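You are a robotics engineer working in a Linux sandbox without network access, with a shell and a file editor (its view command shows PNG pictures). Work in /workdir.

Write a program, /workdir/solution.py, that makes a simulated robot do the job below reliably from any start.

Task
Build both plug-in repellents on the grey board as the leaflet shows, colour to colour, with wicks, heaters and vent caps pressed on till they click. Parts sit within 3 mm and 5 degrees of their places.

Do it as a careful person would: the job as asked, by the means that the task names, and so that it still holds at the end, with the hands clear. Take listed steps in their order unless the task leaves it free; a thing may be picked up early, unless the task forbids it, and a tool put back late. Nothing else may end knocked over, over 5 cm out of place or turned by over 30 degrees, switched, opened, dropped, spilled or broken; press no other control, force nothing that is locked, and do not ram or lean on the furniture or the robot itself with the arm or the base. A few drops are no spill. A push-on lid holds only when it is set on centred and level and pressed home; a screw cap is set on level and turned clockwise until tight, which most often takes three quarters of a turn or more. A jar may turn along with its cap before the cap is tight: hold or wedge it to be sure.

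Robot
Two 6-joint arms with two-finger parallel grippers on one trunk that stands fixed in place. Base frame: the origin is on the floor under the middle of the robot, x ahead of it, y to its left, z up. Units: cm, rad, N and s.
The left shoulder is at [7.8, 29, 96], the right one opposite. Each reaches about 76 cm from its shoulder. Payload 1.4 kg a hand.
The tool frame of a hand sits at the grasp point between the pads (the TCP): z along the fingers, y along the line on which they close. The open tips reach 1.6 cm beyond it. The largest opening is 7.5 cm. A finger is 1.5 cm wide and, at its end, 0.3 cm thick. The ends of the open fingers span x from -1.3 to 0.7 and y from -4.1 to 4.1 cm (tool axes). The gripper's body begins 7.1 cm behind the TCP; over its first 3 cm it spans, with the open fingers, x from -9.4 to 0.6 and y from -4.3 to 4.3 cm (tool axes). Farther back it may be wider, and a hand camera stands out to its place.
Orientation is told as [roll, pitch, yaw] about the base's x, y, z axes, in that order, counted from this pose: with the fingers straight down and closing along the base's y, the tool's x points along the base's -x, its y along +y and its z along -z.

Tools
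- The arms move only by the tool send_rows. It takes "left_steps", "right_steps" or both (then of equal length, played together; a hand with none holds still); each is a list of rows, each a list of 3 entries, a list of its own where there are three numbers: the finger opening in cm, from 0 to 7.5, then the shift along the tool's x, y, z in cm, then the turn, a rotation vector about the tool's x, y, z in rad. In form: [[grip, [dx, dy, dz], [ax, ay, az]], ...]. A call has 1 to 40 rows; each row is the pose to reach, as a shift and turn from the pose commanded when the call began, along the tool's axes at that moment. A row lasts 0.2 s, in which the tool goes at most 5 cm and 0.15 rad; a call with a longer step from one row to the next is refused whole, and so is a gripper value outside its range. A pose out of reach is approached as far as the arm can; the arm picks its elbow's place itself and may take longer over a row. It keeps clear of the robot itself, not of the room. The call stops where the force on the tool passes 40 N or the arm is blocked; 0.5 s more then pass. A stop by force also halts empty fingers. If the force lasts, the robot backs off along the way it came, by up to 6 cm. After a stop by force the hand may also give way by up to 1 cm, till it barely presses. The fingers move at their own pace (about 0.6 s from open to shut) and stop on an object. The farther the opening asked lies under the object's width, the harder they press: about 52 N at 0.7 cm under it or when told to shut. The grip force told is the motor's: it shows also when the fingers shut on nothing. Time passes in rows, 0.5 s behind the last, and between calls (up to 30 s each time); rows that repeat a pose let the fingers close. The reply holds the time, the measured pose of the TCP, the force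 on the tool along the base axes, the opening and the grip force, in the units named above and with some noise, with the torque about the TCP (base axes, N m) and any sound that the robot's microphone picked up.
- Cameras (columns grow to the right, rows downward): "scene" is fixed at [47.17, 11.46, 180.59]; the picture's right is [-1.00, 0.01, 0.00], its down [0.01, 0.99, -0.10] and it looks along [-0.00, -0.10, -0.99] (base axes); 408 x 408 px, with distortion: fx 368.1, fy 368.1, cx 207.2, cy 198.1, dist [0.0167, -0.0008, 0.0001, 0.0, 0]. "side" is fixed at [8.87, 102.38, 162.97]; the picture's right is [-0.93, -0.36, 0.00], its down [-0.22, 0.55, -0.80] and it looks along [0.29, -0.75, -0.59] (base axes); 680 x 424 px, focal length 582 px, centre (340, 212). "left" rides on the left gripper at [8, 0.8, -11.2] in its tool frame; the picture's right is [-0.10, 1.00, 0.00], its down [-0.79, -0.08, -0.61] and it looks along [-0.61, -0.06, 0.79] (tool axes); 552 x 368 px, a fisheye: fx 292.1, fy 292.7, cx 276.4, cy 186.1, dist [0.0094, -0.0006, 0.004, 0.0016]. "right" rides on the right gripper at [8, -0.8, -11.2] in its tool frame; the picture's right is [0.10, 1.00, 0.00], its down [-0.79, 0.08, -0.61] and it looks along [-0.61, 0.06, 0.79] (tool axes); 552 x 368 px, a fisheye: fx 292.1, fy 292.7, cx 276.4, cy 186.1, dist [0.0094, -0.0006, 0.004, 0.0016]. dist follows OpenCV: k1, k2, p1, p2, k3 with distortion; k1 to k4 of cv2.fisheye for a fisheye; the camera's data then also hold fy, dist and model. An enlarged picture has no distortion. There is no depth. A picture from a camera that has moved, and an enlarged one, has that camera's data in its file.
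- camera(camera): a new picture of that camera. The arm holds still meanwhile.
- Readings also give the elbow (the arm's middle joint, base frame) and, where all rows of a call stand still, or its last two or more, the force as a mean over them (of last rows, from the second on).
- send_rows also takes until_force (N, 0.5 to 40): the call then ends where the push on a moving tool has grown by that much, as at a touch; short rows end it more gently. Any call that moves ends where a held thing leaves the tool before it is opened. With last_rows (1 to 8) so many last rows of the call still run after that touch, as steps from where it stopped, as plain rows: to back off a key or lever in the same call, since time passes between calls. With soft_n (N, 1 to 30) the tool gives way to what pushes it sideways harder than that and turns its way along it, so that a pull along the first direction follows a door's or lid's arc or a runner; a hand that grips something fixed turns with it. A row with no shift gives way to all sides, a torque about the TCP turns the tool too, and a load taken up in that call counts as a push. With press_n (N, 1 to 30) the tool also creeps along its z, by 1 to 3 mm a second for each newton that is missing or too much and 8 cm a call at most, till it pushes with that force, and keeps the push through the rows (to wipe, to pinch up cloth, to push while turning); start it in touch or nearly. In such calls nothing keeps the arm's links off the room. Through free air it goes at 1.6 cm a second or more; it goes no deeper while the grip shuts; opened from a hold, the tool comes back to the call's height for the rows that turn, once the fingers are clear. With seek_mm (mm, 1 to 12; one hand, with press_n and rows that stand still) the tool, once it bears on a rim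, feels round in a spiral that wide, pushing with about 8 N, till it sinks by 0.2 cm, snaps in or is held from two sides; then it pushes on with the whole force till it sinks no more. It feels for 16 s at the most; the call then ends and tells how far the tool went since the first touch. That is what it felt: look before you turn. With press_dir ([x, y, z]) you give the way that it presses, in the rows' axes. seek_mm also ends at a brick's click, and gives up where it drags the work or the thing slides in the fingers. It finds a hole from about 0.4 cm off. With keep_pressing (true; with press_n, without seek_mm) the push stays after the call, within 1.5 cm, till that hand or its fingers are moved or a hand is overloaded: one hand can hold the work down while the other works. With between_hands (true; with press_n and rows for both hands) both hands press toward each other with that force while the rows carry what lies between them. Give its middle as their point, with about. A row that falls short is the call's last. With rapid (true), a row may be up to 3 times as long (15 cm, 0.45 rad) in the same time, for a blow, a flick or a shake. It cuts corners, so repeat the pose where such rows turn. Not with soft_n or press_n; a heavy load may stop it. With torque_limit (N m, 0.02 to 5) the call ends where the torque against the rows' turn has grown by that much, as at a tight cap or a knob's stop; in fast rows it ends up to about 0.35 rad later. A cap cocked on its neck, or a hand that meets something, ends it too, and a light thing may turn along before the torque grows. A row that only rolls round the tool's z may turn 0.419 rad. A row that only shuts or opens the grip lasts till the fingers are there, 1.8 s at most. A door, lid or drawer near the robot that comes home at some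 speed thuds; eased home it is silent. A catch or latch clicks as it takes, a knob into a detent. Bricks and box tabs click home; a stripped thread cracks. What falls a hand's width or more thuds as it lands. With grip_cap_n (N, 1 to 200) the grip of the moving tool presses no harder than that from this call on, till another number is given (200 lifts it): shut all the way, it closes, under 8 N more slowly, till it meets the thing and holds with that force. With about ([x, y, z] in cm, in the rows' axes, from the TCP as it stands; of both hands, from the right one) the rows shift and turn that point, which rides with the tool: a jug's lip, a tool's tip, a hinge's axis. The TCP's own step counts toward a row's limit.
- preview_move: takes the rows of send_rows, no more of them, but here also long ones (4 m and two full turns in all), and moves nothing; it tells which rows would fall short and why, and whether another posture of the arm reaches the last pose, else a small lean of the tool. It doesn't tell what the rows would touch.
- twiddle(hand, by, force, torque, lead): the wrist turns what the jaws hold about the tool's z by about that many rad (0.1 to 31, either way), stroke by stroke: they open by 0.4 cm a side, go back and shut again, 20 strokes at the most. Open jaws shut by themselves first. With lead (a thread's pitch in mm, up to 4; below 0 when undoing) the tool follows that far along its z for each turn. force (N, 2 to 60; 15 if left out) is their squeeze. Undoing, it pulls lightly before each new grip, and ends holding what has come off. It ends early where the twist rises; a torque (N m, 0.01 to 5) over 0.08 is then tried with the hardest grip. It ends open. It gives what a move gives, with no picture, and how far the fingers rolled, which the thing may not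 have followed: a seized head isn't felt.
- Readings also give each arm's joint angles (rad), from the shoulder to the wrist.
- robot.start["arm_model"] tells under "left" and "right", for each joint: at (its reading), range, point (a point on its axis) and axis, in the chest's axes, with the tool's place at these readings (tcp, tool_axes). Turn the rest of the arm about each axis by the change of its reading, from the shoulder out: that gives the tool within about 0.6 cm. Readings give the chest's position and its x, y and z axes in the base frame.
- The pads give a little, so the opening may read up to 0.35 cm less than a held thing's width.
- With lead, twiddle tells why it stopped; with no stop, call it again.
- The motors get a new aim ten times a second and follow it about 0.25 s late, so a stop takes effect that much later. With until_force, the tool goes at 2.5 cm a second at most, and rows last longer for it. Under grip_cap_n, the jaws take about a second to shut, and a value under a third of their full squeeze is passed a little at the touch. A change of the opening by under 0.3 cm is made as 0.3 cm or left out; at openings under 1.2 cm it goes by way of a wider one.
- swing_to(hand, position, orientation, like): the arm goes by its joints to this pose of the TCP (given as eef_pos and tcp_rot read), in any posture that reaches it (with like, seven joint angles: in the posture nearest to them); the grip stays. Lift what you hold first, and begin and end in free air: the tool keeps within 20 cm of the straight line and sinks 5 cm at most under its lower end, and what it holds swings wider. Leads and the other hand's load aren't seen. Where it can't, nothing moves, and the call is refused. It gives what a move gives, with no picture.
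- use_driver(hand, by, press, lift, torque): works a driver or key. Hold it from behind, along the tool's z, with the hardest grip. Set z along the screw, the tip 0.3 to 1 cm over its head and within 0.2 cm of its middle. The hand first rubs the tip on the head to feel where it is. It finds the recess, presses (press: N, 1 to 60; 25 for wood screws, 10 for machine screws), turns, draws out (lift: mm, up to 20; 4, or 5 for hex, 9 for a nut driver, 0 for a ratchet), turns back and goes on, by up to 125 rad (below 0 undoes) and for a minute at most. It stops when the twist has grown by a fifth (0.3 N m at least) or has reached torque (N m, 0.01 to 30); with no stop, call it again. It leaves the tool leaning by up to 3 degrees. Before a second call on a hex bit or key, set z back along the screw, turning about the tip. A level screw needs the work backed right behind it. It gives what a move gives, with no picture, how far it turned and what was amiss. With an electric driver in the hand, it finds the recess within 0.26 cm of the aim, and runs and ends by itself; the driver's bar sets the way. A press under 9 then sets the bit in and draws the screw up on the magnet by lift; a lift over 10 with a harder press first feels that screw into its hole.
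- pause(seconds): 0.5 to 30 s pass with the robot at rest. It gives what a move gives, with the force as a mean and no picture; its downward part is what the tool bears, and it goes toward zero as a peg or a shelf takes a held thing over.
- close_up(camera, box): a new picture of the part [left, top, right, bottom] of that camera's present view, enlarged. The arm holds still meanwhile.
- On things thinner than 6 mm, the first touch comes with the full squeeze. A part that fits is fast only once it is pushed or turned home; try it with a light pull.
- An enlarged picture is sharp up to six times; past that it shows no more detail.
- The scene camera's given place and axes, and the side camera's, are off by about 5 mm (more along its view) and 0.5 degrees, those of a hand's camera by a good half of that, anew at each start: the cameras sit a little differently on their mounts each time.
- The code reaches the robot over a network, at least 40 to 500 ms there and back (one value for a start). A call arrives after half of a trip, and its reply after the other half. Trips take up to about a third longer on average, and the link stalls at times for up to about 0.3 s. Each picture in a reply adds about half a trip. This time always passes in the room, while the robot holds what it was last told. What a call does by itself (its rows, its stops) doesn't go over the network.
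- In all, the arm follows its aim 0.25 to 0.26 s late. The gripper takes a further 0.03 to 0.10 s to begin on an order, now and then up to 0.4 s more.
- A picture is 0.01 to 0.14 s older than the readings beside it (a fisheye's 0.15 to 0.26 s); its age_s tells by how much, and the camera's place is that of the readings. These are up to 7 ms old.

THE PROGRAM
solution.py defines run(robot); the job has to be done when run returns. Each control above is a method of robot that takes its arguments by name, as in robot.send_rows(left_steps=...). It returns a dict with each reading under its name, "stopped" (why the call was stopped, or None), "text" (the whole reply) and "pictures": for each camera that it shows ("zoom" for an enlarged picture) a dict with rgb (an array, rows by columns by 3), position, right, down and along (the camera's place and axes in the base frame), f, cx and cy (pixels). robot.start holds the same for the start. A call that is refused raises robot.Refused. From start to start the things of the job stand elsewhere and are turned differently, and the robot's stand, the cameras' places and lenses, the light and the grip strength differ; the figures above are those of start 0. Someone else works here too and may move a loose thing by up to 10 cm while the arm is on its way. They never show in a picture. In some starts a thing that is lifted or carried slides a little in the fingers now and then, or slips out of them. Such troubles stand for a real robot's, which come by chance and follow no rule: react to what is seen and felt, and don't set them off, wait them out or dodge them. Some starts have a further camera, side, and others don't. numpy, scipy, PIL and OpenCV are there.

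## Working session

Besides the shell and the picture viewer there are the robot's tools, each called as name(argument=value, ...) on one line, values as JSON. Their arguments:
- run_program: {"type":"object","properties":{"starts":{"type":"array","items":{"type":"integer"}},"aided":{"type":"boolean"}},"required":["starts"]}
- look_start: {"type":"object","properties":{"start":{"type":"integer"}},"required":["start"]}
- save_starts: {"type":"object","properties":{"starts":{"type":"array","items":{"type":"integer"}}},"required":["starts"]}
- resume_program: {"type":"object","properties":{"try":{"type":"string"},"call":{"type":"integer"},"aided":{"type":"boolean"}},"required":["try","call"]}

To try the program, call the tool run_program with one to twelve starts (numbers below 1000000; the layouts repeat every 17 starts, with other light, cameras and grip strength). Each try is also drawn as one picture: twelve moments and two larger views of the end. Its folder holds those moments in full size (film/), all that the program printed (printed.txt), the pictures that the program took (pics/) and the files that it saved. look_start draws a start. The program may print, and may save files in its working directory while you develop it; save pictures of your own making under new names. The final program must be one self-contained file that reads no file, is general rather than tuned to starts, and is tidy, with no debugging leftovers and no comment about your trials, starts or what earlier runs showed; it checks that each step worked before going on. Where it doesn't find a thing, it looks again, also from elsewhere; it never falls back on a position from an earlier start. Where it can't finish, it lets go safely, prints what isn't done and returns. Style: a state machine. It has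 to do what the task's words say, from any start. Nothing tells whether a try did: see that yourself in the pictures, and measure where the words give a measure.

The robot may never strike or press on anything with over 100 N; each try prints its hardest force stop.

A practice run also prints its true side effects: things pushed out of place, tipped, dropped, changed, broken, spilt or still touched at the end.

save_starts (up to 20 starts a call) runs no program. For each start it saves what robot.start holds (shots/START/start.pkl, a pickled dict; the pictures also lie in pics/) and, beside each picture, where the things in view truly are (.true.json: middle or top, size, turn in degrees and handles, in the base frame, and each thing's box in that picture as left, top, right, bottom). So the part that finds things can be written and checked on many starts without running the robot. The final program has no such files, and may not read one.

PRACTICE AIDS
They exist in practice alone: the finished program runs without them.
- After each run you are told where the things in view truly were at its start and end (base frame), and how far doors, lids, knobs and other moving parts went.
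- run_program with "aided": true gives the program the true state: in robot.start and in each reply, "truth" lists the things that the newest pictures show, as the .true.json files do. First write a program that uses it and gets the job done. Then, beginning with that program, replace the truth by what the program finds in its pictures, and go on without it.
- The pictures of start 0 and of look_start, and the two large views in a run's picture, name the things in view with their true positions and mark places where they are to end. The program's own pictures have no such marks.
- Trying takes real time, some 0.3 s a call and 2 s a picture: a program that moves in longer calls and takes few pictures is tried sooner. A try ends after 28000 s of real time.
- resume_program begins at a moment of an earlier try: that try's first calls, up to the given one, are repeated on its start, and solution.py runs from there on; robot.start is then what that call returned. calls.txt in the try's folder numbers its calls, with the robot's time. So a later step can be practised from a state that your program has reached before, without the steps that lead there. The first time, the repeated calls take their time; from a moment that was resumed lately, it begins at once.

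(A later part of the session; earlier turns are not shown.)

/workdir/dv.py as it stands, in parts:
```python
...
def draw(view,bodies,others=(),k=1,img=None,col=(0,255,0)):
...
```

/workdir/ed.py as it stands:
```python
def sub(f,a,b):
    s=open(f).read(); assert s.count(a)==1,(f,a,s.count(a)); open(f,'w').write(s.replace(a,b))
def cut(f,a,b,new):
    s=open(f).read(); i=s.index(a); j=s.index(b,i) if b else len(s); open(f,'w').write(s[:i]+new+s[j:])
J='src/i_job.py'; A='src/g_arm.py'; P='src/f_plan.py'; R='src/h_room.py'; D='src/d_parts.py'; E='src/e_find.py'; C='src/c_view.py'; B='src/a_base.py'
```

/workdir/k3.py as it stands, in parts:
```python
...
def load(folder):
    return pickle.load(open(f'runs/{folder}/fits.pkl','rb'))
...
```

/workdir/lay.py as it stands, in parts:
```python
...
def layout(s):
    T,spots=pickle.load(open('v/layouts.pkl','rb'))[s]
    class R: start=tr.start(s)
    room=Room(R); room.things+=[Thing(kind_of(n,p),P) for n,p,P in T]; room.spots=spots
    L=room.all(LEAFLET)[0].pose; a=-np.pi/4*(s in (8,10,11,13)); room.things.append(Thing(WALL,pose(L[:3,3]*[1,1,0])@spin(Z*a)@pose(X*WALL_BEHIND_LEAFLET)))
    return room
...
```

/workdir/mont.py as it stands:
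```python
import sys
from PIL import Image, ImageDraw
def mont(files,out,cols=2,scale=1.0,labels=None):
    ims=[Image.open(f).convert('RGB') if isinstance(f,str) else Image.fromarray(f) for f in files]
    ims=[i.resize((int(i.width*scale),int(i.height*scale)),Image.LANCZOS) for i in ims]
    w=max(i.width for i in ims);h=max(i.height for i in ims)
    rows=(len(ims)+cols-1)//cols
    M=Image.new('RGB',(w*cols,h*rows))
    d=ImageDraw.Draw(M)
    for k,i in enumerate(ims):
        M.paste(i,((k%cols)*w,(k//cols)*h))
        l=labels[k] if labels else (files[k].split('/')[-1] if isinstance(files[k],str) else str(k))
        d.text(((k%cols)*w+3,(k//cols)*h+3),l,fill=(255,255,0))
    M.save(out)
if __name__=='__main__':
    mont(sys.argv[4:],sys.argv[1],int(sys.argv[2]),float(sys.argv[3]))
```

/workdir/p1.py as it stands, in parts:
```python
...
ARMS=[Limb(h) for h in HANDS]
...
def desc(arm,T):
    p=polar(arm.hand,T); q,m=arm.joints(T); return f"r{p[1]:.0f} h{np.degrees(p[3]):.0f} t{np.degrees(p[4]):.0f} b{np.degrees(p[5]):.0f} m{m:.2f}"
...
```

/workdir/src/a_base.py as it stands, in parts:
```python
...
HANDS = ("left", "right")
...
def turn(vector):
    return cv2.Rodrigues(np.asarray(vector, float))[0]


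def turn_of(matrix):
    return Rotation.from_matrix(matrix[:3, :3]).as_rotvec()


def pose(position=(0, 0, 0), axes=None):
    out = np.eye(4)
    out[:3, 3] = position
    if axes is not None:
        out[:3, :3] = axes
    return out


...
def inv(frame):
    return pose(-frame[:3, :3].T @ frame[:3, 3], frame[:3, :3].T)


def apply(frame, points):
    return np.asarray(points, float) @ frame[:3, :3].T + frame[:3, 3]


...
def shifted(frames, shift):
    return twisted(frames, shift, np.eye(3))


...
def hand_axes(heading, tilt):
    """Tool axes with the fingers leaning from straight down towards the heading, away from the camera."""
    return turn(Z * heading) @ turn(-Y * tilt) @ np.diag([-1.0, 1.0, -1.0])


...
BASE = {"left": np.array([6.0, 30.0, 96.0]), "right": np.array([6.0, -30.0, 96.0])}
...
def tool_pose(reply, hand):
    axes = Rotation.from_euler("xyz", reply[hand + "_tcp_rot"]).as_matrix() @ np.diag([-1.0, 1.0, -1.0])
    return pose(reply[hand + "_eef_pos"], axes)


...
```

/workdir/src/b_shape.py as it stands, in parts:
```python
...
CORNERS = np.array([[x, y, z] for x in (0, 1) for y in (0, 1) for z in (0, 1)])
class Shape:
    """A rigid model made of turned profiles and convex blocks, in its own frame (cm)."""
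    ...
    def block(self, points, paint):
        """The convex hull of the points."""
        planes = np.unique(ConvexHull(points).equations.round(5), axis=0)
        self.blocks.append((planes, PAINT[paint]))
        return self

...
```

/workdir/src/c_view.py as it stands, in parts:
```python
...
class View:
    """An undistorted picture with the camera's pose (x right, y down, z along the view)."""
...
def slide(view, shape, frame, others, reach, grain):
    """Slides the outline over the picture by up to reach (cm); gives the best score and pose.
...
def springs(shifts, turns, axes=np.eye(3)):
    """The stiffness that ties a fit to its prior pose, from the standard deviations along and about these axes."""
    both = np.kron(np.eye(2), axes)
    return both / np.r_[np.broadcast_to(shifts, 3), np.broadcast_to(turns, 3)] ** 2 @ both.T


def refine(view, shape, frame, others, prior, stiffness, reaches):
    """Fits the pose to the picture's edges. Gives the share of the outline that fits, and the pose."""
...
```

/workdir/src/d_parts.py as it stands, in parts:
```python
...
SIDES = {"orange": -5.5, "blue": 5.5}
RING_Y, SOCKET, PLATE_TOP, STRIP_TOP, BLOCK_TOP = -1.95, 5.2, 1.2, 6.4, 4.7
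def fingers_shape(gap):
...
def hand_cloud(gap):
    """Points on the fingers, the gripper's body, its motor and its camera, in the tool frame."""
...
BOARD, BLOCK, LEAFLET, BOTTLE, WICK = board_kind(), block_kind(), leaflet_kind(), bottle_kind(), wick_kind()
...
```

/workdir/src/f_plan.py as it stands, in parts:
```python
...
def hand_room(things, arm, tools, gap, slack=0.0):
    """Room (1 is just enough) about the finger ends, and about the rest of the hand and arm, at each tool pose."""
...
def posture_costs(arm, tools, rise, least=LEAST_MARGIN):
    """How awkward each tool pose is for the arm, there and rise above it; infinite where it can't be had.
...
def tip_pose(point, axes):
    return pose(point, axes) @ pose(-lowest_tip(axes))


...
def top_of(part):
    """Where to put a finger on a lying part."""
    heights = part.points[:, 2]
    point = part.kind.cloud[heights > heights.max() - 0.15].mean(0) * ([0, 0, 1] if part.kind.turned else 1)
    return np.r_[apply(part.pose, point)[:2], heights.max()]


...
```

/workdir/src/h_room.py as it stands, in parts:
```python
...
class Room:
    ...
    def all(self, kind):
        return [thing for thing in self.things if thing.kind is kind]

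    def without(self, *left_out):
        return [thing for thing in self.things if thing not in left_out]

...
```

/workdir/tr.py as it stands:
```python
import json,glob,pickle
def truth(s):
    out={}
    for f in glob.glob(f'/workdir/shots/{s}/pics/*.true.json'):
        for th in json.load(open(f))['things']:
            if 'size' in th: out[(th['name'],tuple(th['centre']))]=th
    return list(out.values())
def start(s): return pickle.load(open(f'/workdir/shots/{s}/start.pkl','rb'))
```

```bash
cd /workdir && cat > p4.py <<'E'
from p1 import *
room=layout(11); B=room.board
for b,c in zip(room.all(BOTTLE),SIDES): b.pose=B.pose@pose((SIDES[c],RING_Y,PLATE_TOP))
w=room.all(WICK)[0]; others=room.without(w); arm=ARMS[0]
for name,pt,gap in (('rod end',apply(w.pose,Z*0.6)*[1,1,0]+Z*74.7,0.0),('rod 1.5',apply(w.pose,Z*1.5)*[1,1,0]+Z*74.9,0.0),('collar',top_of(w),0.0),('astride',apply(w.pose,Z*0.6)*[1,1,0]+Z*74.3,1.7)):
    bearing=math.atan2(*(pt-BASE['left'])[1::-1]); rows=[]
    par=[(h,t,r) for h in range(-40,41,10) for t in np.arange(30,75,2.5) for r in range(-110,111,10)]
    axes=np.array([hand_axes(bearing+np.radians(h),np.radians(t))@turn(Z*np.radians(r)) for h,t,r in par])
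    tools=np.array([tip_pose(pt,a) for a in axes])
    if gap: tools=np.array([shifted(T,Z*(74.1-apply(T,hand_cloud(gap))[:12,2].min())) for T in tools])
    c=posture_costs(arm,tools,3.0,0.008); ok=np.flatnonzero(np.isfinite(c))
    e,h=hand_room(others,arm,tools[ok],gap)
    print(name,pt.round(1),len(ok))
    for i in np.argsort(-np.minimum(e,h))[:14]:
        T=tools[ok[i]]; print('   ',par[ok[i]],desc(arm,T),'c%.1f e%.2f h%.2f'%(c[ok[i]],e[i],h[i]),'skew %.0f'%np.degrees(np.arcsin(T[:3,1]@w.pose[:3,2])),'xz %.2f yz %.2f'%(T[2,0],T[2,1]))
E
python3 p4.py
```

```text
rod end [75.5 23.3 74.7] 1071
    (0, np.float64(47.5), -60) r69 h68 t22 b-43 m0.07 c5.0 e3.92 h1.31 skew -50 xz -0.37 yz -0.64
    (0, np.float64(47.5), -50) r69 h60 t28 b-40 m0.03 c13.8 e3.92 h1.21 skew -54 xz -0.47 yz -0.56
    (10, np.float64(47.5), -40) r69 h61 t34 b-35 m0.04 c11.8 e3.92 h1.20 skew -60 xz -0.56 yz -0.47
    (0, np.float64(50.0), -50) r69 h61 t29 b-42 m0.11 c3.3 e3.92 h1.08 skew -52 xz -0.49 yz -0.59
    (-20, np.float64(55.0), -80) r69 h64 t8 b-55 m0.04 c13.4 e3.92 h0.89 skew -36 xz -0.14 yz -0.81
    (-10, np.float64(47.5), -80) r69 h73 t7 b-47 m0.03 c13.9 e3.92 h0.87 skew -41 xz -0.13 yz -0.73
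    (0, np.float64(50.0), -40) r69 h52 t36 b-37 m0.08 c3.5 e3.92 h0.83 skew -54 xz -0.59 yz -0.49
    (10, np.float64(50.0), -40) r69 h63 t36 b-37 m0.12 c2.6 e3.92 h0.75 skew -59 xz -0.59 yz -0.49
    (0, np.float64(50.0), -60) r69 h69 t23 b-46 m0.15 c3.5 e3.92 h0.67 skew -48 xz -0.38 yz -0.66
    (-10, np.float64(45.0), -90) r69 h79 t-0 b-45 m0.01 c118.9 e3.88 h0.62 skew -38 xz -0.00 yz -0.71
    (-10, np.float64(55.0), -60) r69 h61 t24 b-51 m0.17 c3.9 e3.92 h0.62 skew -43 xz -0.41 yz -0.71
    (-20, np.float64(52.5), -90) r69 h69 t-0 b-53 m0.01 c91.0 e3.88 h0.57 skew -35 xz -0.00 yz -0.79
    (-10, np.float64(50.0), -60) r69 h59 t23 b-46 m0.03 c12.9 e3.92 h0.55 skew -47 xz -0.38 yz -0.66
    (-10, np.float64(52.5), -60) r69 h60 t23 b-48 m0.11 c4.3 e3.92 h0.55 skew -45 xz -0.40 yz -0.69
rod 1.5 [76.1 22.7 74.9] 985
    (0, np.float64(50.0), -50) r70 h61 t29 b-42 m0.05 c7.9 e5.04 h1.19 skew -52 xz -0.49 yz -0.59
    (0, np.float64(50.0), -60) r70 h69 t23 b-46 m0.08 c4.7 e5.04 h0.95 skew -48 xz -0.38 yz -0.66
    (0, np.float64(52.5), -40) r70 h54 t37 b-40 m0.10 c3.2 e5.04 h0.79 skew -52 xz -0.61 yz -0.51
    (10, np.float64(50.0), -40) r70 h63 t36 b-37 m0.05 c6.0 e5.04 h0.77 skew -58 xz -0.59 yz -0.49
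    (-10, np.float64(47.5), -90) r70 h79 t-0 b-48 m0.01 c60.2 e4.98 h0.73 skew -36 xz -0.00 yz -0.74
    (0, np.float64(52.5), -50) r70 h63 t31 b-45 m0.12 c3.4 e5.04 h0.71 skew -50 xz -0.51 yz -0.61
    (0, np.float64(50.0), -40) r70 h52 t36 b-37 m0.02 c54.9 e5.04 h0.70 skew -54 xz -0.59 yz -0.49
    (-20, np.float64(57.5), -90) r70 h69 t-0 b-58 m0.05 c10.2 e4.98 h0.62 skew -30 xz -0.00 yz -0.84
    (0, np.float64(47.5), -70) r70 h76 t15 b-46 m0.05 c7.9 e5.04 h0.60 skew -45 xz -0.25 yz -0.69
    (-10, np.float64(57.5), -60) r69 h62 t25 b-54 m0.17 c4.1 e5.04 h0.57 skew -41 xz -0.42 yz -0.73
    (-20, np.float64(60.0), -90) r69 h69 t-0 b-60 m0.09 c6.8 e4.98 h0.57 skew -28 xz -0.00 yz -0.87
    (-20, np.float64(57.5), -80) r70 h64 t8 b-57 m0.02 c26.4 e5.04 h0.56 skew -34 xz -0.15 yz -0.83
    (-20, np.float64(62.5), -90) r69 h69 t-0 b-62 m0.13 c6.3 e4.98 h0.52 skew -26 xz -0.00 yz -0.89
    (10, np.float64(52.5), -40) r70 h64 t37 b-40 m0.13 c2.6 e5.04 h0.52 skew -57 xz -0.61 yz -0.51
collar [78.3 20.4 76.3] 664
    (0, np.float64(57.5), -50) r72 h66 t33 b-50 m0.03 c15.0 e10.28 h1.01 skew -46 xz -0.54 yz -0.65
    (0, np.float64(55.0), -70) r72 h78 t16 b-53 m0.03 c16.7 e10.27 h0.96 skew -39 xz -0.28 yz -0.77
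    (0, np.float64(57.5), -60) r72 h72 t25 b-54 m0.06 c7.0 e10.51 h0.87 skew -42 xz -0.42 yz -0.73
    (0, np.float64(57.5), -70) r72 h79 t17 b-56 m0.09 c5.7 e10.10 h0.55 skew -37 xz -0.29 yz -0.79
    (-10, np.float64(60.0), -70) r72 h69 t17 b-58 m0.02 c38.0 e12.25 h0.48 skew -35 xz -0.30 yz -0.81
    (0, np.float64(60.0), -50) r72 h67 t34 b-53 m0.10 c4.5 e9.94 h0.45 skew -44 xz -0.56 yz -0.66
    (-10, np.float64(62.5), -70) r72 h70 t18 b-61 m0.07 c7.5 e12.00 h0.41 skew -33 xz -0.30 yz -0.83
    (0, np.float64(60.0), -40) r72 h59 t42 b-48 m0.07 c4.6 e9.72 h0.39 skew -47 xz -0.66 yz -0.56
    (-10, np.float64(65.0), -70) r72 h71 t18 b-64 m0.11 c6.1 e11.51 h0.36 skew -31 xz -0.31 yz -0.85
    (-10, np.float64(67.5), -70) r72 h72 t18 b-66 m0.15 c6.0 e10.76 h0.32 skew -29 xz -0.32 yz -0.87
    (-10, np.float64(57.5), -90) r72 h79 t-0 b-58 m0.02 c26.3 e11.12 h0.31 skew -28 xz -0.00 yz -0.84
    (-10, np.float64(67.5), -60) r72 h67 t28 b-64 m0.14 c5.3 e11.08 h0.26 skew -32 xz -0.46 yz -0.80
    (-10, np.float64(70.0), -60) r72 h68 t28 b-67 m0.18 c5.3 e10.14 h0.25 skew -30 xz -0.47 yz -0.81
    (-10, np.float64(65.0), -60) r72 h66 t27 b-62 m0.10 c5.6 e11.55 h0.24 skew -34 xz -0.45 yz -0.78
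astride [75.5 23.3 74.3] 1077
    (0, np.float64(50.0), -40) r69 h52 t36 b-37 m0.08 c3.5 e0.56 h0.63 skew -54 xz -0.59 yz -0.49
    (0, np.float64(50.0), -60) r69 h69 t23 b-46 m0.15 c3.5 e0.56 h0.62 skew -48 xz -0.38 yz -0.66
    (0, np.float64(50.0), -50) r69 h61 t29 b-42 m0.11 c3.3 e0.56 h0.94 skew -52 xz -0.49 yz -0.59
    (-10, np.float64(55.0), -60) r69 h61 t24 b-51 m0.17 c3.9 e0.56 h0.62 skew -43 xz -0.41 yz -0.71
    (10, np.float64(50.0), -40) r69 h63 t36 b-37 m0.12 c2.6 e0.56 h0.59 skew -59 xz -0.59 yz -0.49
    (0, np.float64(47.5), -60) r69 h68 t22 b-43 m0.07 c5.1 e0.56 h1.23 skew -50 xz -0.37 yz -0.64
    (10, np.float64(47.5), -40) r69 h61 t34 b-35 m0.04 c11.4 e0.56 h0.97 skew -60 xz -0.56 yz -0.47
    (-10, np.float64(47.5), -80) r69 h73 t7 b-47 m0.03 c13.8 e0.56 h0.89 skew -41 xz -0.13 yz -0.73
    (-20, np.float64(55.0), -80) r69 h64 t8 b-55 m0.04 c13.0 e0.56 h0.98 skew -36 xz -0.14 yz -0.81
    (0, np.float64(47.5), -50) r69 h60 t28 b-40 m0.03 c14.0 e0.56 h1.19 skew -54 xz -0.47 yz -0.56
    (-10, np.float64(45.0), -90) r69 h79 t-0 b-45 m0.01 c118.7 e0.55 h0.62 skew -38 xz -0.00 yz -0.71
    (-20, np.float64(52.5), -90) r69 h69 t-0 b-53 m0.01 c81.1 e0.55 h0.57 skew -35 xz -0.00 yz -0.79
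    (-10, np.float64(52.5), -60) r69 h60 t23 b-48 m0.11 c4.3 e0.56 h0.55 skew -45 xz -0.40 yz -0.69
    (-10, np.float64(50.0), -60) r69 h59 t23 b-46 m0.03 c13.0 e0.56 h0.53 skew -47 xz -0.38 yz -0.66
```

```bash
cd /workdir && ls runs/021_start42/pics | head -30; cat runs/021_start42/calls.txt | sed -n 14,18p | cut -c1-200;  cat runs/021_start42/calls.txt | sed -n 45,52p | cut -c1-200; cat runs/021_start42/pics/$(ls runs/021_start42/pics | grep zoom.json | sed -n 20p); grep -h mount runs/02[01]*/notes.txt | awk '{print $5}' | tr '\n' ' '
```

```text
000_left.json
000_left.png
000_right.json
000_right.png
000_scene.json
000_scene.png
000_side.json
000_side.png
004_scene.json
004_scene.png
005_zoom.json
005_zoom.png
007_zoom.json
007_zoom.png
008_zoom.json
008_zoom.png
009_zoom.json
009_zoom.png
010_zoom.json
010_zoom.png
011_zoom.json
011_zoom.png
012_zoom.json
012_zoom.png
013_zoom.json
013_zoom.png
015_zoom.json
015_zoom.png
016_zoom.json
016_zoom.png
14 23.4 s close_up
15 30.5 s send_rows
16 30.6 s close_up
17 31.0 s close_up
18 33.0 s send_rows
45 79.1 s send_rows
46 84.9 s send_rows
47 85.1 s close_up
48 85.4 s close_up
49 86.8 s send_rows
50 86.9 s close_up
51 87.2 s close_up
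52 88.8 s send_rows
{"position": [36.09, 3.86, 85.41], "right": [-0.7236, 0.6891, -0.0399], "down": [0.1683, 0.2321, 0.958], "along": [0.6694, 0.6866, -0.2838], "f": 281.1, "cx": 377.7, "cy": 280.3, "age_s": 0.2}0.57 0.76 0.6 0.74 0.35 0.37 0.71 0.86 0.32 0.27 0.49 0.87 0.45 0.63 0.29 0.29 0.34 0.88 0.34 0.38 0.45 0.22 0.48 0.55 0.68 0.22 0.23 0.39 0.35 0.29 0.35 0.33 0.34 
```

```bash
cd /workdir && cat > m1.py <<'E'
from dv import *
import json
from PIL import Image
def calpics(run):
    out=[]
    start={h:json.load(open(f'runs/{run}/pics/000_{h}.json')) for h in HANDS}
    log=open(f'runs/{run}/log.txt').read().split('\n')
    for l in open(f'runs/{run}/notes.txt'):
        if '] mount' in l:
            c=int(l.split()[0][1:]); prev=[x for x in log if x and int(x.split()[0][1:])<c][-1]
            h='left' if prev.split()[2]=='l' else 'right'; gap=float(prev.split(' gap ')[1].split()[0])
            f=f'runs/{run}/pics/{c:03d}_zoom'
            if not os.path.exists(f+'.json'): continue
            p=json.load(open(f+'.json')); p['rgb']=np.array(Image.open(f+'.png').convert('RGB'))
            out.append((c,h,gap,p,l.split()[4]))
    return out
S=tr.start(0); MOUNT={h:inv(tool_pose(S,h))@View(S['pictures'][h]).camera for h in HANDS}
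if __name__=='__main__':
    fs=[]
    for run in sys.argv[1:]:
        for c,h,gap,p,sh in calpics(run):
            view=View(p,MOUNT[h]); shape=fingers_shape(round(gap,2)); tool=np.eye(4)
            st=slide(view,shape,tool,(),0.8,0.08)[1]
            share,seen=refine(view,shape,st,(),tool,springs(0.3,0.006),(0.4,0.25,0.15,0.08,0.05))
            print(run,c,h,gap,sh,round(share,2),(inv(seen)@view.camera-MOUNT[h])[:3,3])
            view.rgb=255*(view.rgb/255)**0.6; im=np.ascontiguousarray(view.rgb.astype(np.uint8)); view=View(p,MOUNT[h])
            f=f'v/cal_{run[4:]}_{c}.png'; cv2.imwrite(f,draw(view,[(shape,seen)],img=im)[...,::-1]); fs.append(f)
    print(' '.join(fs))
E
python3 m1.py 021_start42; ls runs/021_start42/pics | grep zoom.png | tr '\n' ' ' | cut -c1-900
```

```text
021_start42 16 right 5.31 0.22 0.0 [0. 0. 0.]
021_start42 26 right 5.31 0.55 0.0 [0. 0. 0.]
021_start42 42 right 5.28 0.68 0.26 [ 0.045 -0.685 -0.067]
021_start42 47 left 5.31 0.22 0.1 [ 0.076 -0.39  -0.031]
021_start42 86 left 4.08 0.29 0.38 [-0.051  0.168 -0.023]
v/cal_start42_16.png v/cal_start42_26.png v/cal_start42_42.png v/cal_start42_47.png v/cal_start42_86.png
005_zoom.png 007_zoom.png 008_zoom.png 009_zoom.png 010_zoom.png 011_zoom.png 012_zoom.png 013_zoom.png 015_zoom.png 016_zoom.png 017_zoom.png 020_zoom.png 021_zoom.png 026_zoom.png 029_zoom.png 030_zoom.png 032_zoom.png 033_zoom.png 042_zoom.png 044_zoom.png 047_zoom.png 052_zoom.png 053_zoom.png 059_zoom.png 060_zoom.png 062_zoom.png 063_zoom.png 071_zoom.png 073_zoom.png 080_zoom.png 081_zoom.png 085_zoom.png 086_zoom.png 093_zoom.png 094_zoom.png 097_zoom.png 098_zoom.png 100_zoom.png 101_zoom.png 106_zoom.png 107_zoom.png 109_zoom.png 110_zoom.png 113_zoom.png 114_zoom.png 124_zoom.png 125_zoom.png 128_zoom.png 137_zoom.png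 139_zoom.png 149_zoom.png 151_zoom.png 160_zoom.png 
```

```bash
cd /workdir && for f in runs/021_start42/pics/*zoom.json; do python3 -c "
import json,sys
p=json.load(open('$f')); print('$f'[-13:-10],p['position'],p['f'],p['cx'],p['cy'])"; done | head -40; grep close_up runs/021_start42/calls.txt | awk '{print $1}' | tr '\n' ' '
```

```text
005 [22.93, 50.64, 180.67] 1774.9 84.6 36.7
007 [22.93, 50.64, 180.67] 2499.0 687.6 11.4
008 [22.93, 50.64, 180.67] 2261.6 -198.1 97.4
009 [22.93, 50.64, 180.67] 3167.5 830.7 82.1
010 [22.93, 50.64, 180.67] 3167.5 -345.7 177.3
011 [22.93, 50.64, 180.67] 3167.5 1244.1 -358.9
012 [22.93, 50.64, 180.67] 3167.5 -447.3 -352.7
013 [22.93, 50.64, 180.67] 3167.5 -528.7 496.9
015 [22.93, 50.64, 180.67] 3163.2 531.4 -121.6
016 [22.93, 50.64, 180.67] 3167.5 654.1 -400.3
017 [22.93, 50.64, 180.67] 3163.2 436.4 62.0
020 [35.8, -31.02, 87.89] 870.1 300.7 287.9
021 [35.8, -31.02, 87.89] 791.5 292.8 598.1
026 [22.93, 50.64, 180.67] 3167.5 -752.8 503.6
029 [27.99, -32.58, 87.65] 870.1 300.7 287.9
030 [27.98, -32.58, 87.65] 729.3 273.8 558.3
032 [26.71, -34.13, 86.41] 857.4 310.5 294.5
033 [26.7, -34.13, 86.41] 1325.7 272.8 753.2
042 [35.84, 2.93, 89.99] 269.8 399.4 280.3
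044 [36.09, 3.86, 85.41] 281.1 377.7 280.3
047 [35.96, 4.04, 85.15] 281.9 376.0 280.3
052 [36.04, 3.97, 87.04] 862.2 308.9 294.5
053 [36.04, 3.97, 87.04] 276.9 386.2 280.3
059 [49.96, 24.67, 89.49] 864.6 258.6 289.5
060 [49.96, 24.67, 89.49] 804.9 290.9 582.4
062 [48.88, 23.98, 88.62] 864.6 258.6 289.5
063 [48.88, 23.98, 88.62] 1440.0 294.4 735.2
071 [41.34, -0.52, 92.73] 272.3 156.8 280.3
073 [41.12, -1.09, 87.77] 286.8 185.5 280.3
080 [41.95, -1.84, 89.68] 871.9 258.5 289.6
081 [41.95, -1.84, 89.67] 280.9 173.5 280.3
085 [42.8, 29.77, 85.46] 1018.6 267.9 291.5
086 [42.8, 29.77, 85.47] 746.5 293.4 544.1
093 [52.85, 8.92, 100.82] 422.7 113.4 227.4
094 [52.93, 8.96, 100.8] 986.1 279.1 315.0
097 [53.56, 8.28, 101.28] 411.2 123.7 236.2
098 [53.55, 8.26, 101.29] 998.8 286.7 319.3
100 [53.68, 8.26, 101.34] 415.6 127.0 244.3
101 [53.68, 8.26, 101.33] 998.0 286.7 321.3
106 [53.56, 8.27, 100.42] 1026.2 269.8 291.4
4 5 6 7 8 9 10 11 12 13 14 16 17 21 23 24 26 27 34 36 38 42 43 47 48 50 51 57 59 64 65 68 69 75 76 78 79 81 82 86 87 89 90 92 93 102 103 106 114 116 124 126 134 Exception ignored on flushing sys.stdout:
BrokenPipeError: [Errno 32] Broken pipe
Exception ignored on flushing sys.stdout:
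BrokenPipeError: [Errno 32] Broken pipe
Exception ignored on flushing sys.stdout:
BrokenPipeError: [Errno 32] Broken pipe
Exception ignored on flushing sys.stdout:
BrokenPipeError: [Errno 32] Broken pipe
Exception ignored on flushing sys.stdout:
BrokenPipeError: [Errno 32] Broken pipe
Exception ignored on flushing sys.stdout:
BrokenPipeError: [Errno 32] Broken pipe
Exception ignored on flushing sys.stdout:
BrokenPipeError: [Errno 32] Broken pipe
Exception ignored on flushing sys.stdout:
BrokenPipeError: [Errno 32] Broken pipe
Exception ignored on flushing sys.stdout:
BrokenPipeError: [Errno 32] Broken pipe
Exception ignored on flushing sys.stdout:
BrokenPipeError: [Errno 32] Broken pipe
Exception ignored on flushing sys.stdout:
BrokenPipeError: [Errno 32] Broken pipe
Exception ignored on flushing sys.stdout:
BrokenPipeError: [Errno 32] Broken pipe
Exception ignored on flushing sys.stdout:
BrokenPipeError: [Errno 32] Broken pipe
```

```bash
cd /workdir && python3 - <<'E'
from ed import *
sub('m1.py',"    for l in open(f'runs/{run}/notes.txt'):","    calls=[int(l.split()[0]) for l in open(f'runs/{run}/calls.txt') if 'close_up' in l or 'camera' in l]\n    files=[f[:-5] for f in sorted(glob.glob(f'runs/{run}/pics/*.json')) if '/000_' not in f]; M=dict(zip(calls,files))\n    for l in open(f'runs/{run}/notes.txt'):")
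sub('m1.py',"f=f'runs/{run}/pics/{c:03d}_zoom'","f=M.get(c,'x')")
E
python3 m1.py 021_start42 021_start27 021_start26 021_start30 | tee v/o.txt; python3 mont.py v/m.png 3 1 v/cal_start42_16.png v/cal_start42_26.png v/cal_start42_47.png v/cal_start42_64.png v/cal_start42_68.png v/cal_start42_86.png
```

```text
021_start42 16 right 5.31 0.22 0.22 [-0.107  0.196  0.026]
021_start42 23 right 5.31 0.48 0.49 [-0.118  0.191  0.048]
021_start42 26 right 5.31 0.55 0.55 [-0.115  0.194  0.046]
021_start42 42 right 5.28 0.68 0.69 [-0.135  0.18   0.075]
021_start42 47 left 5.31 0.22 0.26 [-0.074  0.469  0.166]
021_start42 50 left 5.31 0.23 0.28 [-0.058  0.476  0.141]
021_start42 64 left 5.28 0.39 0.38 [-0.065  0.135  0.021]
021_start42 68 left 4.11 0.35 0.35 [-0.037  0.176 -0.055]
021_start42 86 left 4.08 0.29 0.24 [-0.227  0.27  -0.028]
021_start42 89 left 2.79 0.35 0.37 [-0.008  0.223 -0.026]
021_start42 92 left 2.79 0.33 0.28 [-0.076  0.231 -0.025]
021_start42 102 left 2.79 0.34 0.33 [-0.079  0.219 -0.007]
021_start27 16 left 5.31 0.45 0.45 [ 0.144 -0.111  0.1  ]
021_start27 19 left 5.31 0.63 0.64 [ 0.035 -0.069  0.281]
021_start27 38 right 5.31 0.29 0.3 [ 0.053  0.068 -0.074]
021_start27 41 right 5.31 0.29 0.3 [ 0.061  0.074 -0.091]
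021_start27 57 right 5.28 0.34 0.37 [ 0.036  0.076 -0.059]
021_start27 62 right 4.02 0.88 0.88 [ 0.064  0.075 -0.063]
021_start26 18 left 5.29 0.86 0.86 [-0.078  0.215 -0.03 ]
021_start26 37 right 3.33 0.32 0.35 [ 0.156 -0.133 -0.102]
021_start26 40 right 3.33 0.27 0.29 [ 0.286 -0.078 -0.119]
021_start26 53 right 3.4 0.49 0.35 [ 0.129 -0.148 -0.073]
021_start26 57 right 4.09 0.87 0.86 [ 0.425 -0.089 -0.505]
021_start30 16 left 5.28 0.34 0.35 [-0.241  0.05   0.159]
021_start30 19 left 5.28 0.38 0.37 [-0.235  0.054  0.17 ]
021_start30 32 left 5.32 0.45 0.44 [-0.211  0.072  0.071]
v/cal_start42_16.png v/cal_start42_23.png v/cal_start42_26.png v/cal_start42_42.png v/cal_start42_47.png v/cal_start42_50.png v/cal_start42_64.png v/cal_start42_68.png v/cal_start42_86.png v/cal_start42_89.png v/cal_start42_92.png v/cal_start42_102.png v/cal_start27_16.png v/cal_start27_19.png v/cal_start27_38.png v/cal_start27_41.png v/cal_start27_57.png v/cal_start27_62.png v/cal_start26_18.png v/cal_start26_37.png v/cal_start26_40.png v/cal_start26_53.png v/cal_start26_57.png v/cal_start30_16.png v/cal_start30_19.png v/cal_start30_32.png
```

View /workdir/v/m.png

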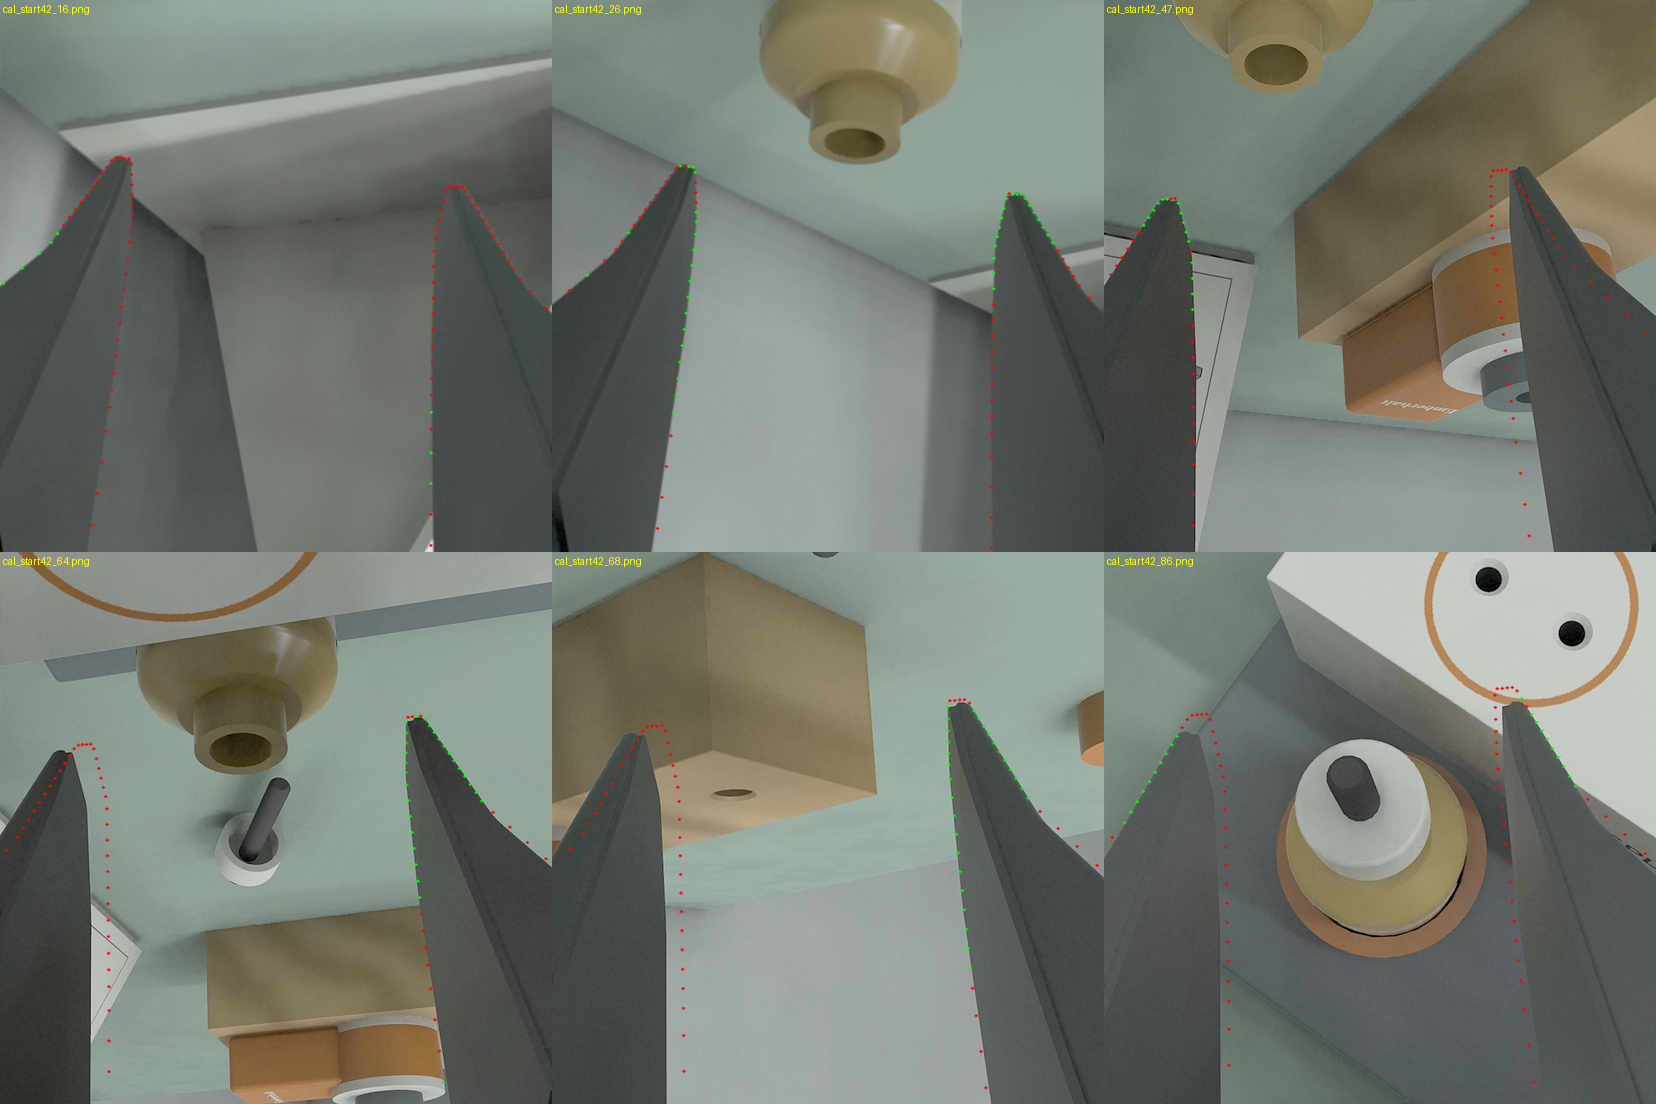

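```bash
cd /workdir && cat > m2.py <<'E'
from m1 import *
BACK=Shape().block(CORNERS*[400,400,1]+[-200,-200,30],os.environ.get('PAINT','unknown'))
for run in sys.argv[1:]:
    for c,h,gap,p,sh in calpics(run):
        view=View(p,MOUNT[h]); shape=fingers_shape(round(gap,2)); tool=np.eye(4); res=[]; t0=time.time()
        oth=[(BACK,view.camera)]; ray=view.camera[:3,2]
        for far in (0,0.5,-0.5,1,-1):
            st=slide(view,shape,shifted(tool,far*ray),oth,0.8,0.08)[1]
            res.append(refine(view,shape,st,oth,tool,springs((0.3,0.3,0.7),0.005,view.camera[:3,:3]),(0.3,0.2,0.12,0.08,0.05)))
        share,seen=max(res,key=lambda r:r[0]); m=inv(seen)@view.camera
        print(run,c,h,gap,sh,np.round([r[0] for r in res],2),(inv(MOUNT[h])@m)[:3,3].round(2),np.degrees(turn_of(inv(MOUNT[h])@m)).round(2),'%.1fs'%(time.time()-t0))
E
python3 m2.py 021_start42 021_start27 021_start26 021_start30 020_start20 020_start22 019_start17 019_start25
```

```text
021_start42 16 right 5.31 0.22 [0.87 0.87 0.87 0.55 0.87] [0.19 0.08 0.09] [ 0.03 -0.01 -0.02] 0.1s
021_start42 23 right 5.31 0.48 [0.92 0.92 0.92 0.57 0.92] [0.18 0.07 0.13] [-0.03 -0.    0.03] 0.1s
021_start42 26 right 5.31 0.55 [0.96 0.96 0.96 0.56 0.96] [0.18 0.08 0.12] [-0.02  0.    0.03] 0.1s
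021_start42 42 right 5.28 0.68 [0.94 0.94 0.94 0.52 0.94] [0.17 0.07 0.16] [-0.02  0.02  0.04] 0.1s
021_start42 47 left 5.31 0.22 [0.56 0.58 0.94 0.52 0.94] [ 0.28 -0.16  0.94] [0.   0.07 0.19] 0.1s
021_start42 50 left 5.31 0.23 [0.48 0.51 0.93 0.44 0.93] [ 0.29 -0.15  0.93] [0.02 0.07 0.2 ] 0.1s
021_start42 64 left 5.28 0.39 [0.54 0.54 0.97 0.55 0.97] [ 0.29 -0.16  0.96] [-0.01  0.06  0.21] 0.1s
021_start42 68 left 4.11 0.35 [0.95 0.48 0.95 0.44 0.95] [ 0.27 -0.15  0.91] [-0.01  0.11  0.19] 0.1s
021_start42 86 left 4.08 0.29 [0.91 0.42 0.91 0.43 0.91] [ 0.28 -0.16  0.93] [-0.02  0.09  0.15] 0.1s
021_start42 89 left 2.79 0.35 [0.91 0.41 0.91 0.39 0.91] [ 0.29 -0.16  0.95] [-0.04  0.06  0.08] 0.1s
021_start42 92 left 2.79 0.33 [0.94 0.41 0.94 0.52 0.94] [ 0.27 -0.17  1.  ] [-0.02  0.14  0.11] 0.1s
021_start42 102 left 2.79 0.34 [0.93 0.47 0.93 0.34 0.93] [ 0.27 -0.16  0.99] [-0.02  0.14  0.11] 0.1s
021_start27 16 left 5.31 0.45 [0.95 0.95 0.95 0.55 0.95] [-0.08 -0.2   0.22] [-0.05 -0.05 -0.1 ] 0.1s
021_start27 19 left 5.31 0.63 [0.97 0.97 0.97 0.52 0.97] [-0.07 -0.19  0.21] [-0.06 -0.05 -0.11] 0.1s
021_start27 38 right 5.31 0.29 [0.84 0.83 0.84 0.84 0.84] [ 0.08  0.01 -0.13] [-0.04 -0.   -0.02] 0.1s
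021_start27 41 right 5.31 0.29 [0.88 0.88 0.88 0.59 0.88] [ 0.08  0.01 -0.11] [-0.06 -0.02 -0.02] 0.1s
021_start27 57 right 5.28 0.34 [0.9  0.9  0.9  0.57 0.9 ] [ 0.08  0.01 -0.07] [-0.06  0.   -0.03] 0.1s
021_start27 62 right 4.02 0.88 [0.95 0.95 0.95 0.95 0.95] [ 0.08  0.01 -0.09] [-0.07 -0.01 -0.03] 0.1s
021_start26 18 left 5.29 0.86 [0.95 0.95 0.95 0.95 0.95] [0.22 0.07 0.01] [-0.06  0.03  0.03] 0.1s
021_start26 37 right 3.33 0.32 [0.93 0.93 0.93 0.93 0.93] [-0.04 -0.02 -0.72] [-0.08 -0.05 -0.03] 0.1s
021_start26 40 right 3.33 0.27 [0.95 0.95 0.95 0.95 0.95] [-0.04 -0.02 -0.72] [-0.08 -0.05 -0.04] 0.1s
021_start26 53 right 3.4 0.49 [0.98 0.97 0.97 0.97 0.97] [-0.05 -0.01 -0.73] [-0.05 -0.02  0.  ] 0.1s
021_start26 57 right 4.09 0.87 [0.95 0.95 0.95 0.95 0.95] [-0.04 -0.01 -0.71] [-0.07 -0.04 -0.  ] 0.1s
021_start30 16 left 5.28 0.34 [0.96 0.95 0.96 0.6  0.96] [0.08 0.09 0.29] [-0.01 -0.02 -0.1 ] 0.1s
021_start30 19 left 5.28 0.38 [0.93 0.94 0.93 0.58 0.93] [0.09 0.09 0.28] [-0.02 -0.05 -0.12] 0.1s
021_start30 32 left 5.32 0.45 [0.96 0.97 0.97 0.59 0.96] [0.1 0.1 0.2] [-0.04 -0.07 -0.2 ] 0.1s
020_start20 16 left 5.28 0.57 [0.96 0.96 0.96 0.96 0.5 ] [-0.24 -0.02 -0.22] [-0.04  0.07  0.23] 0.1s
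020_start20 31 left 5.28 0.76 [0.93 0.93 0.93 0.93 0.48] [-0.23 -0.   -0.22] [-0.04  0.05  0.15] 0.1s
020_start20 36 right 5.28 0.6 [0.96 0.65 0.96 0.58 0.96] [-0.19  0.07  0.32] [-0.04  0.07  0.17] 0.1s
020_start22 16 left 5.3 0.74 [0.97 0.99 0.97 0.61 0.97] [0.07 0.22 0.11] [-0.03  0.01 -0.01] 0.1s
020_start22 35 right 5.3 0.35 [0.92 0.67 0.92 0.64 0.92] [0.14 0.31 0.38] [-0.05 -0.01  0.01] 0.1s
020_start22 38 right 5.3 0.37 [0.89 0.58 0.89 0.58 0.89] [0.14 0.3  0.39] [-0.06 -0.01 -0.03] 0.1s
020_start22 51 right 5.28 0.71 [0.96 0.55 0.99 0.51 0.96] [0.13 0.31 0.38] [-0.07  0.01 -0.01] 0.1s
019_start17 16 left 5.4 0.88 [0.99 0.99 1.   0.5  0.99] [0.08 0.03 0.43] [-0.06 -0.04 -0.09] 0.1s
019_start17 35 right 5.4 0.56 [0.95 0.95 0.95 0.95 0.56] [ 0.16  0.12 -0.37] [-0.05  0.03 -0.01] 0.1s
019_start17 38 right 5.4 0.52 [0.94 0.94 0.94 0.94 0.94] [ 0.16  0.12 -0.37] [-0.05  0.02  0.  ] 0.1s
019_start17 55 right 5.37 0.6 [0.94 0.94 0.94 0.94 0.94] [ 0.17  0.11 -0.33] [-0.05  0.01 -0.02] 0.1s
019_start25 16 right 5.41 0.4 [0.95 0.95 0.95 0.65 0.95] [ 0.02 -0.15 -0.01] [-0.02 -0.02 -0.03] 0.2s
019_start25 34 left 5.41 0.82 [0.99 0.99 0.99 0.99 0.99] [-0.28  0.02  0.07] [-0.06 -0.03 -0.07] 0.1s
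```

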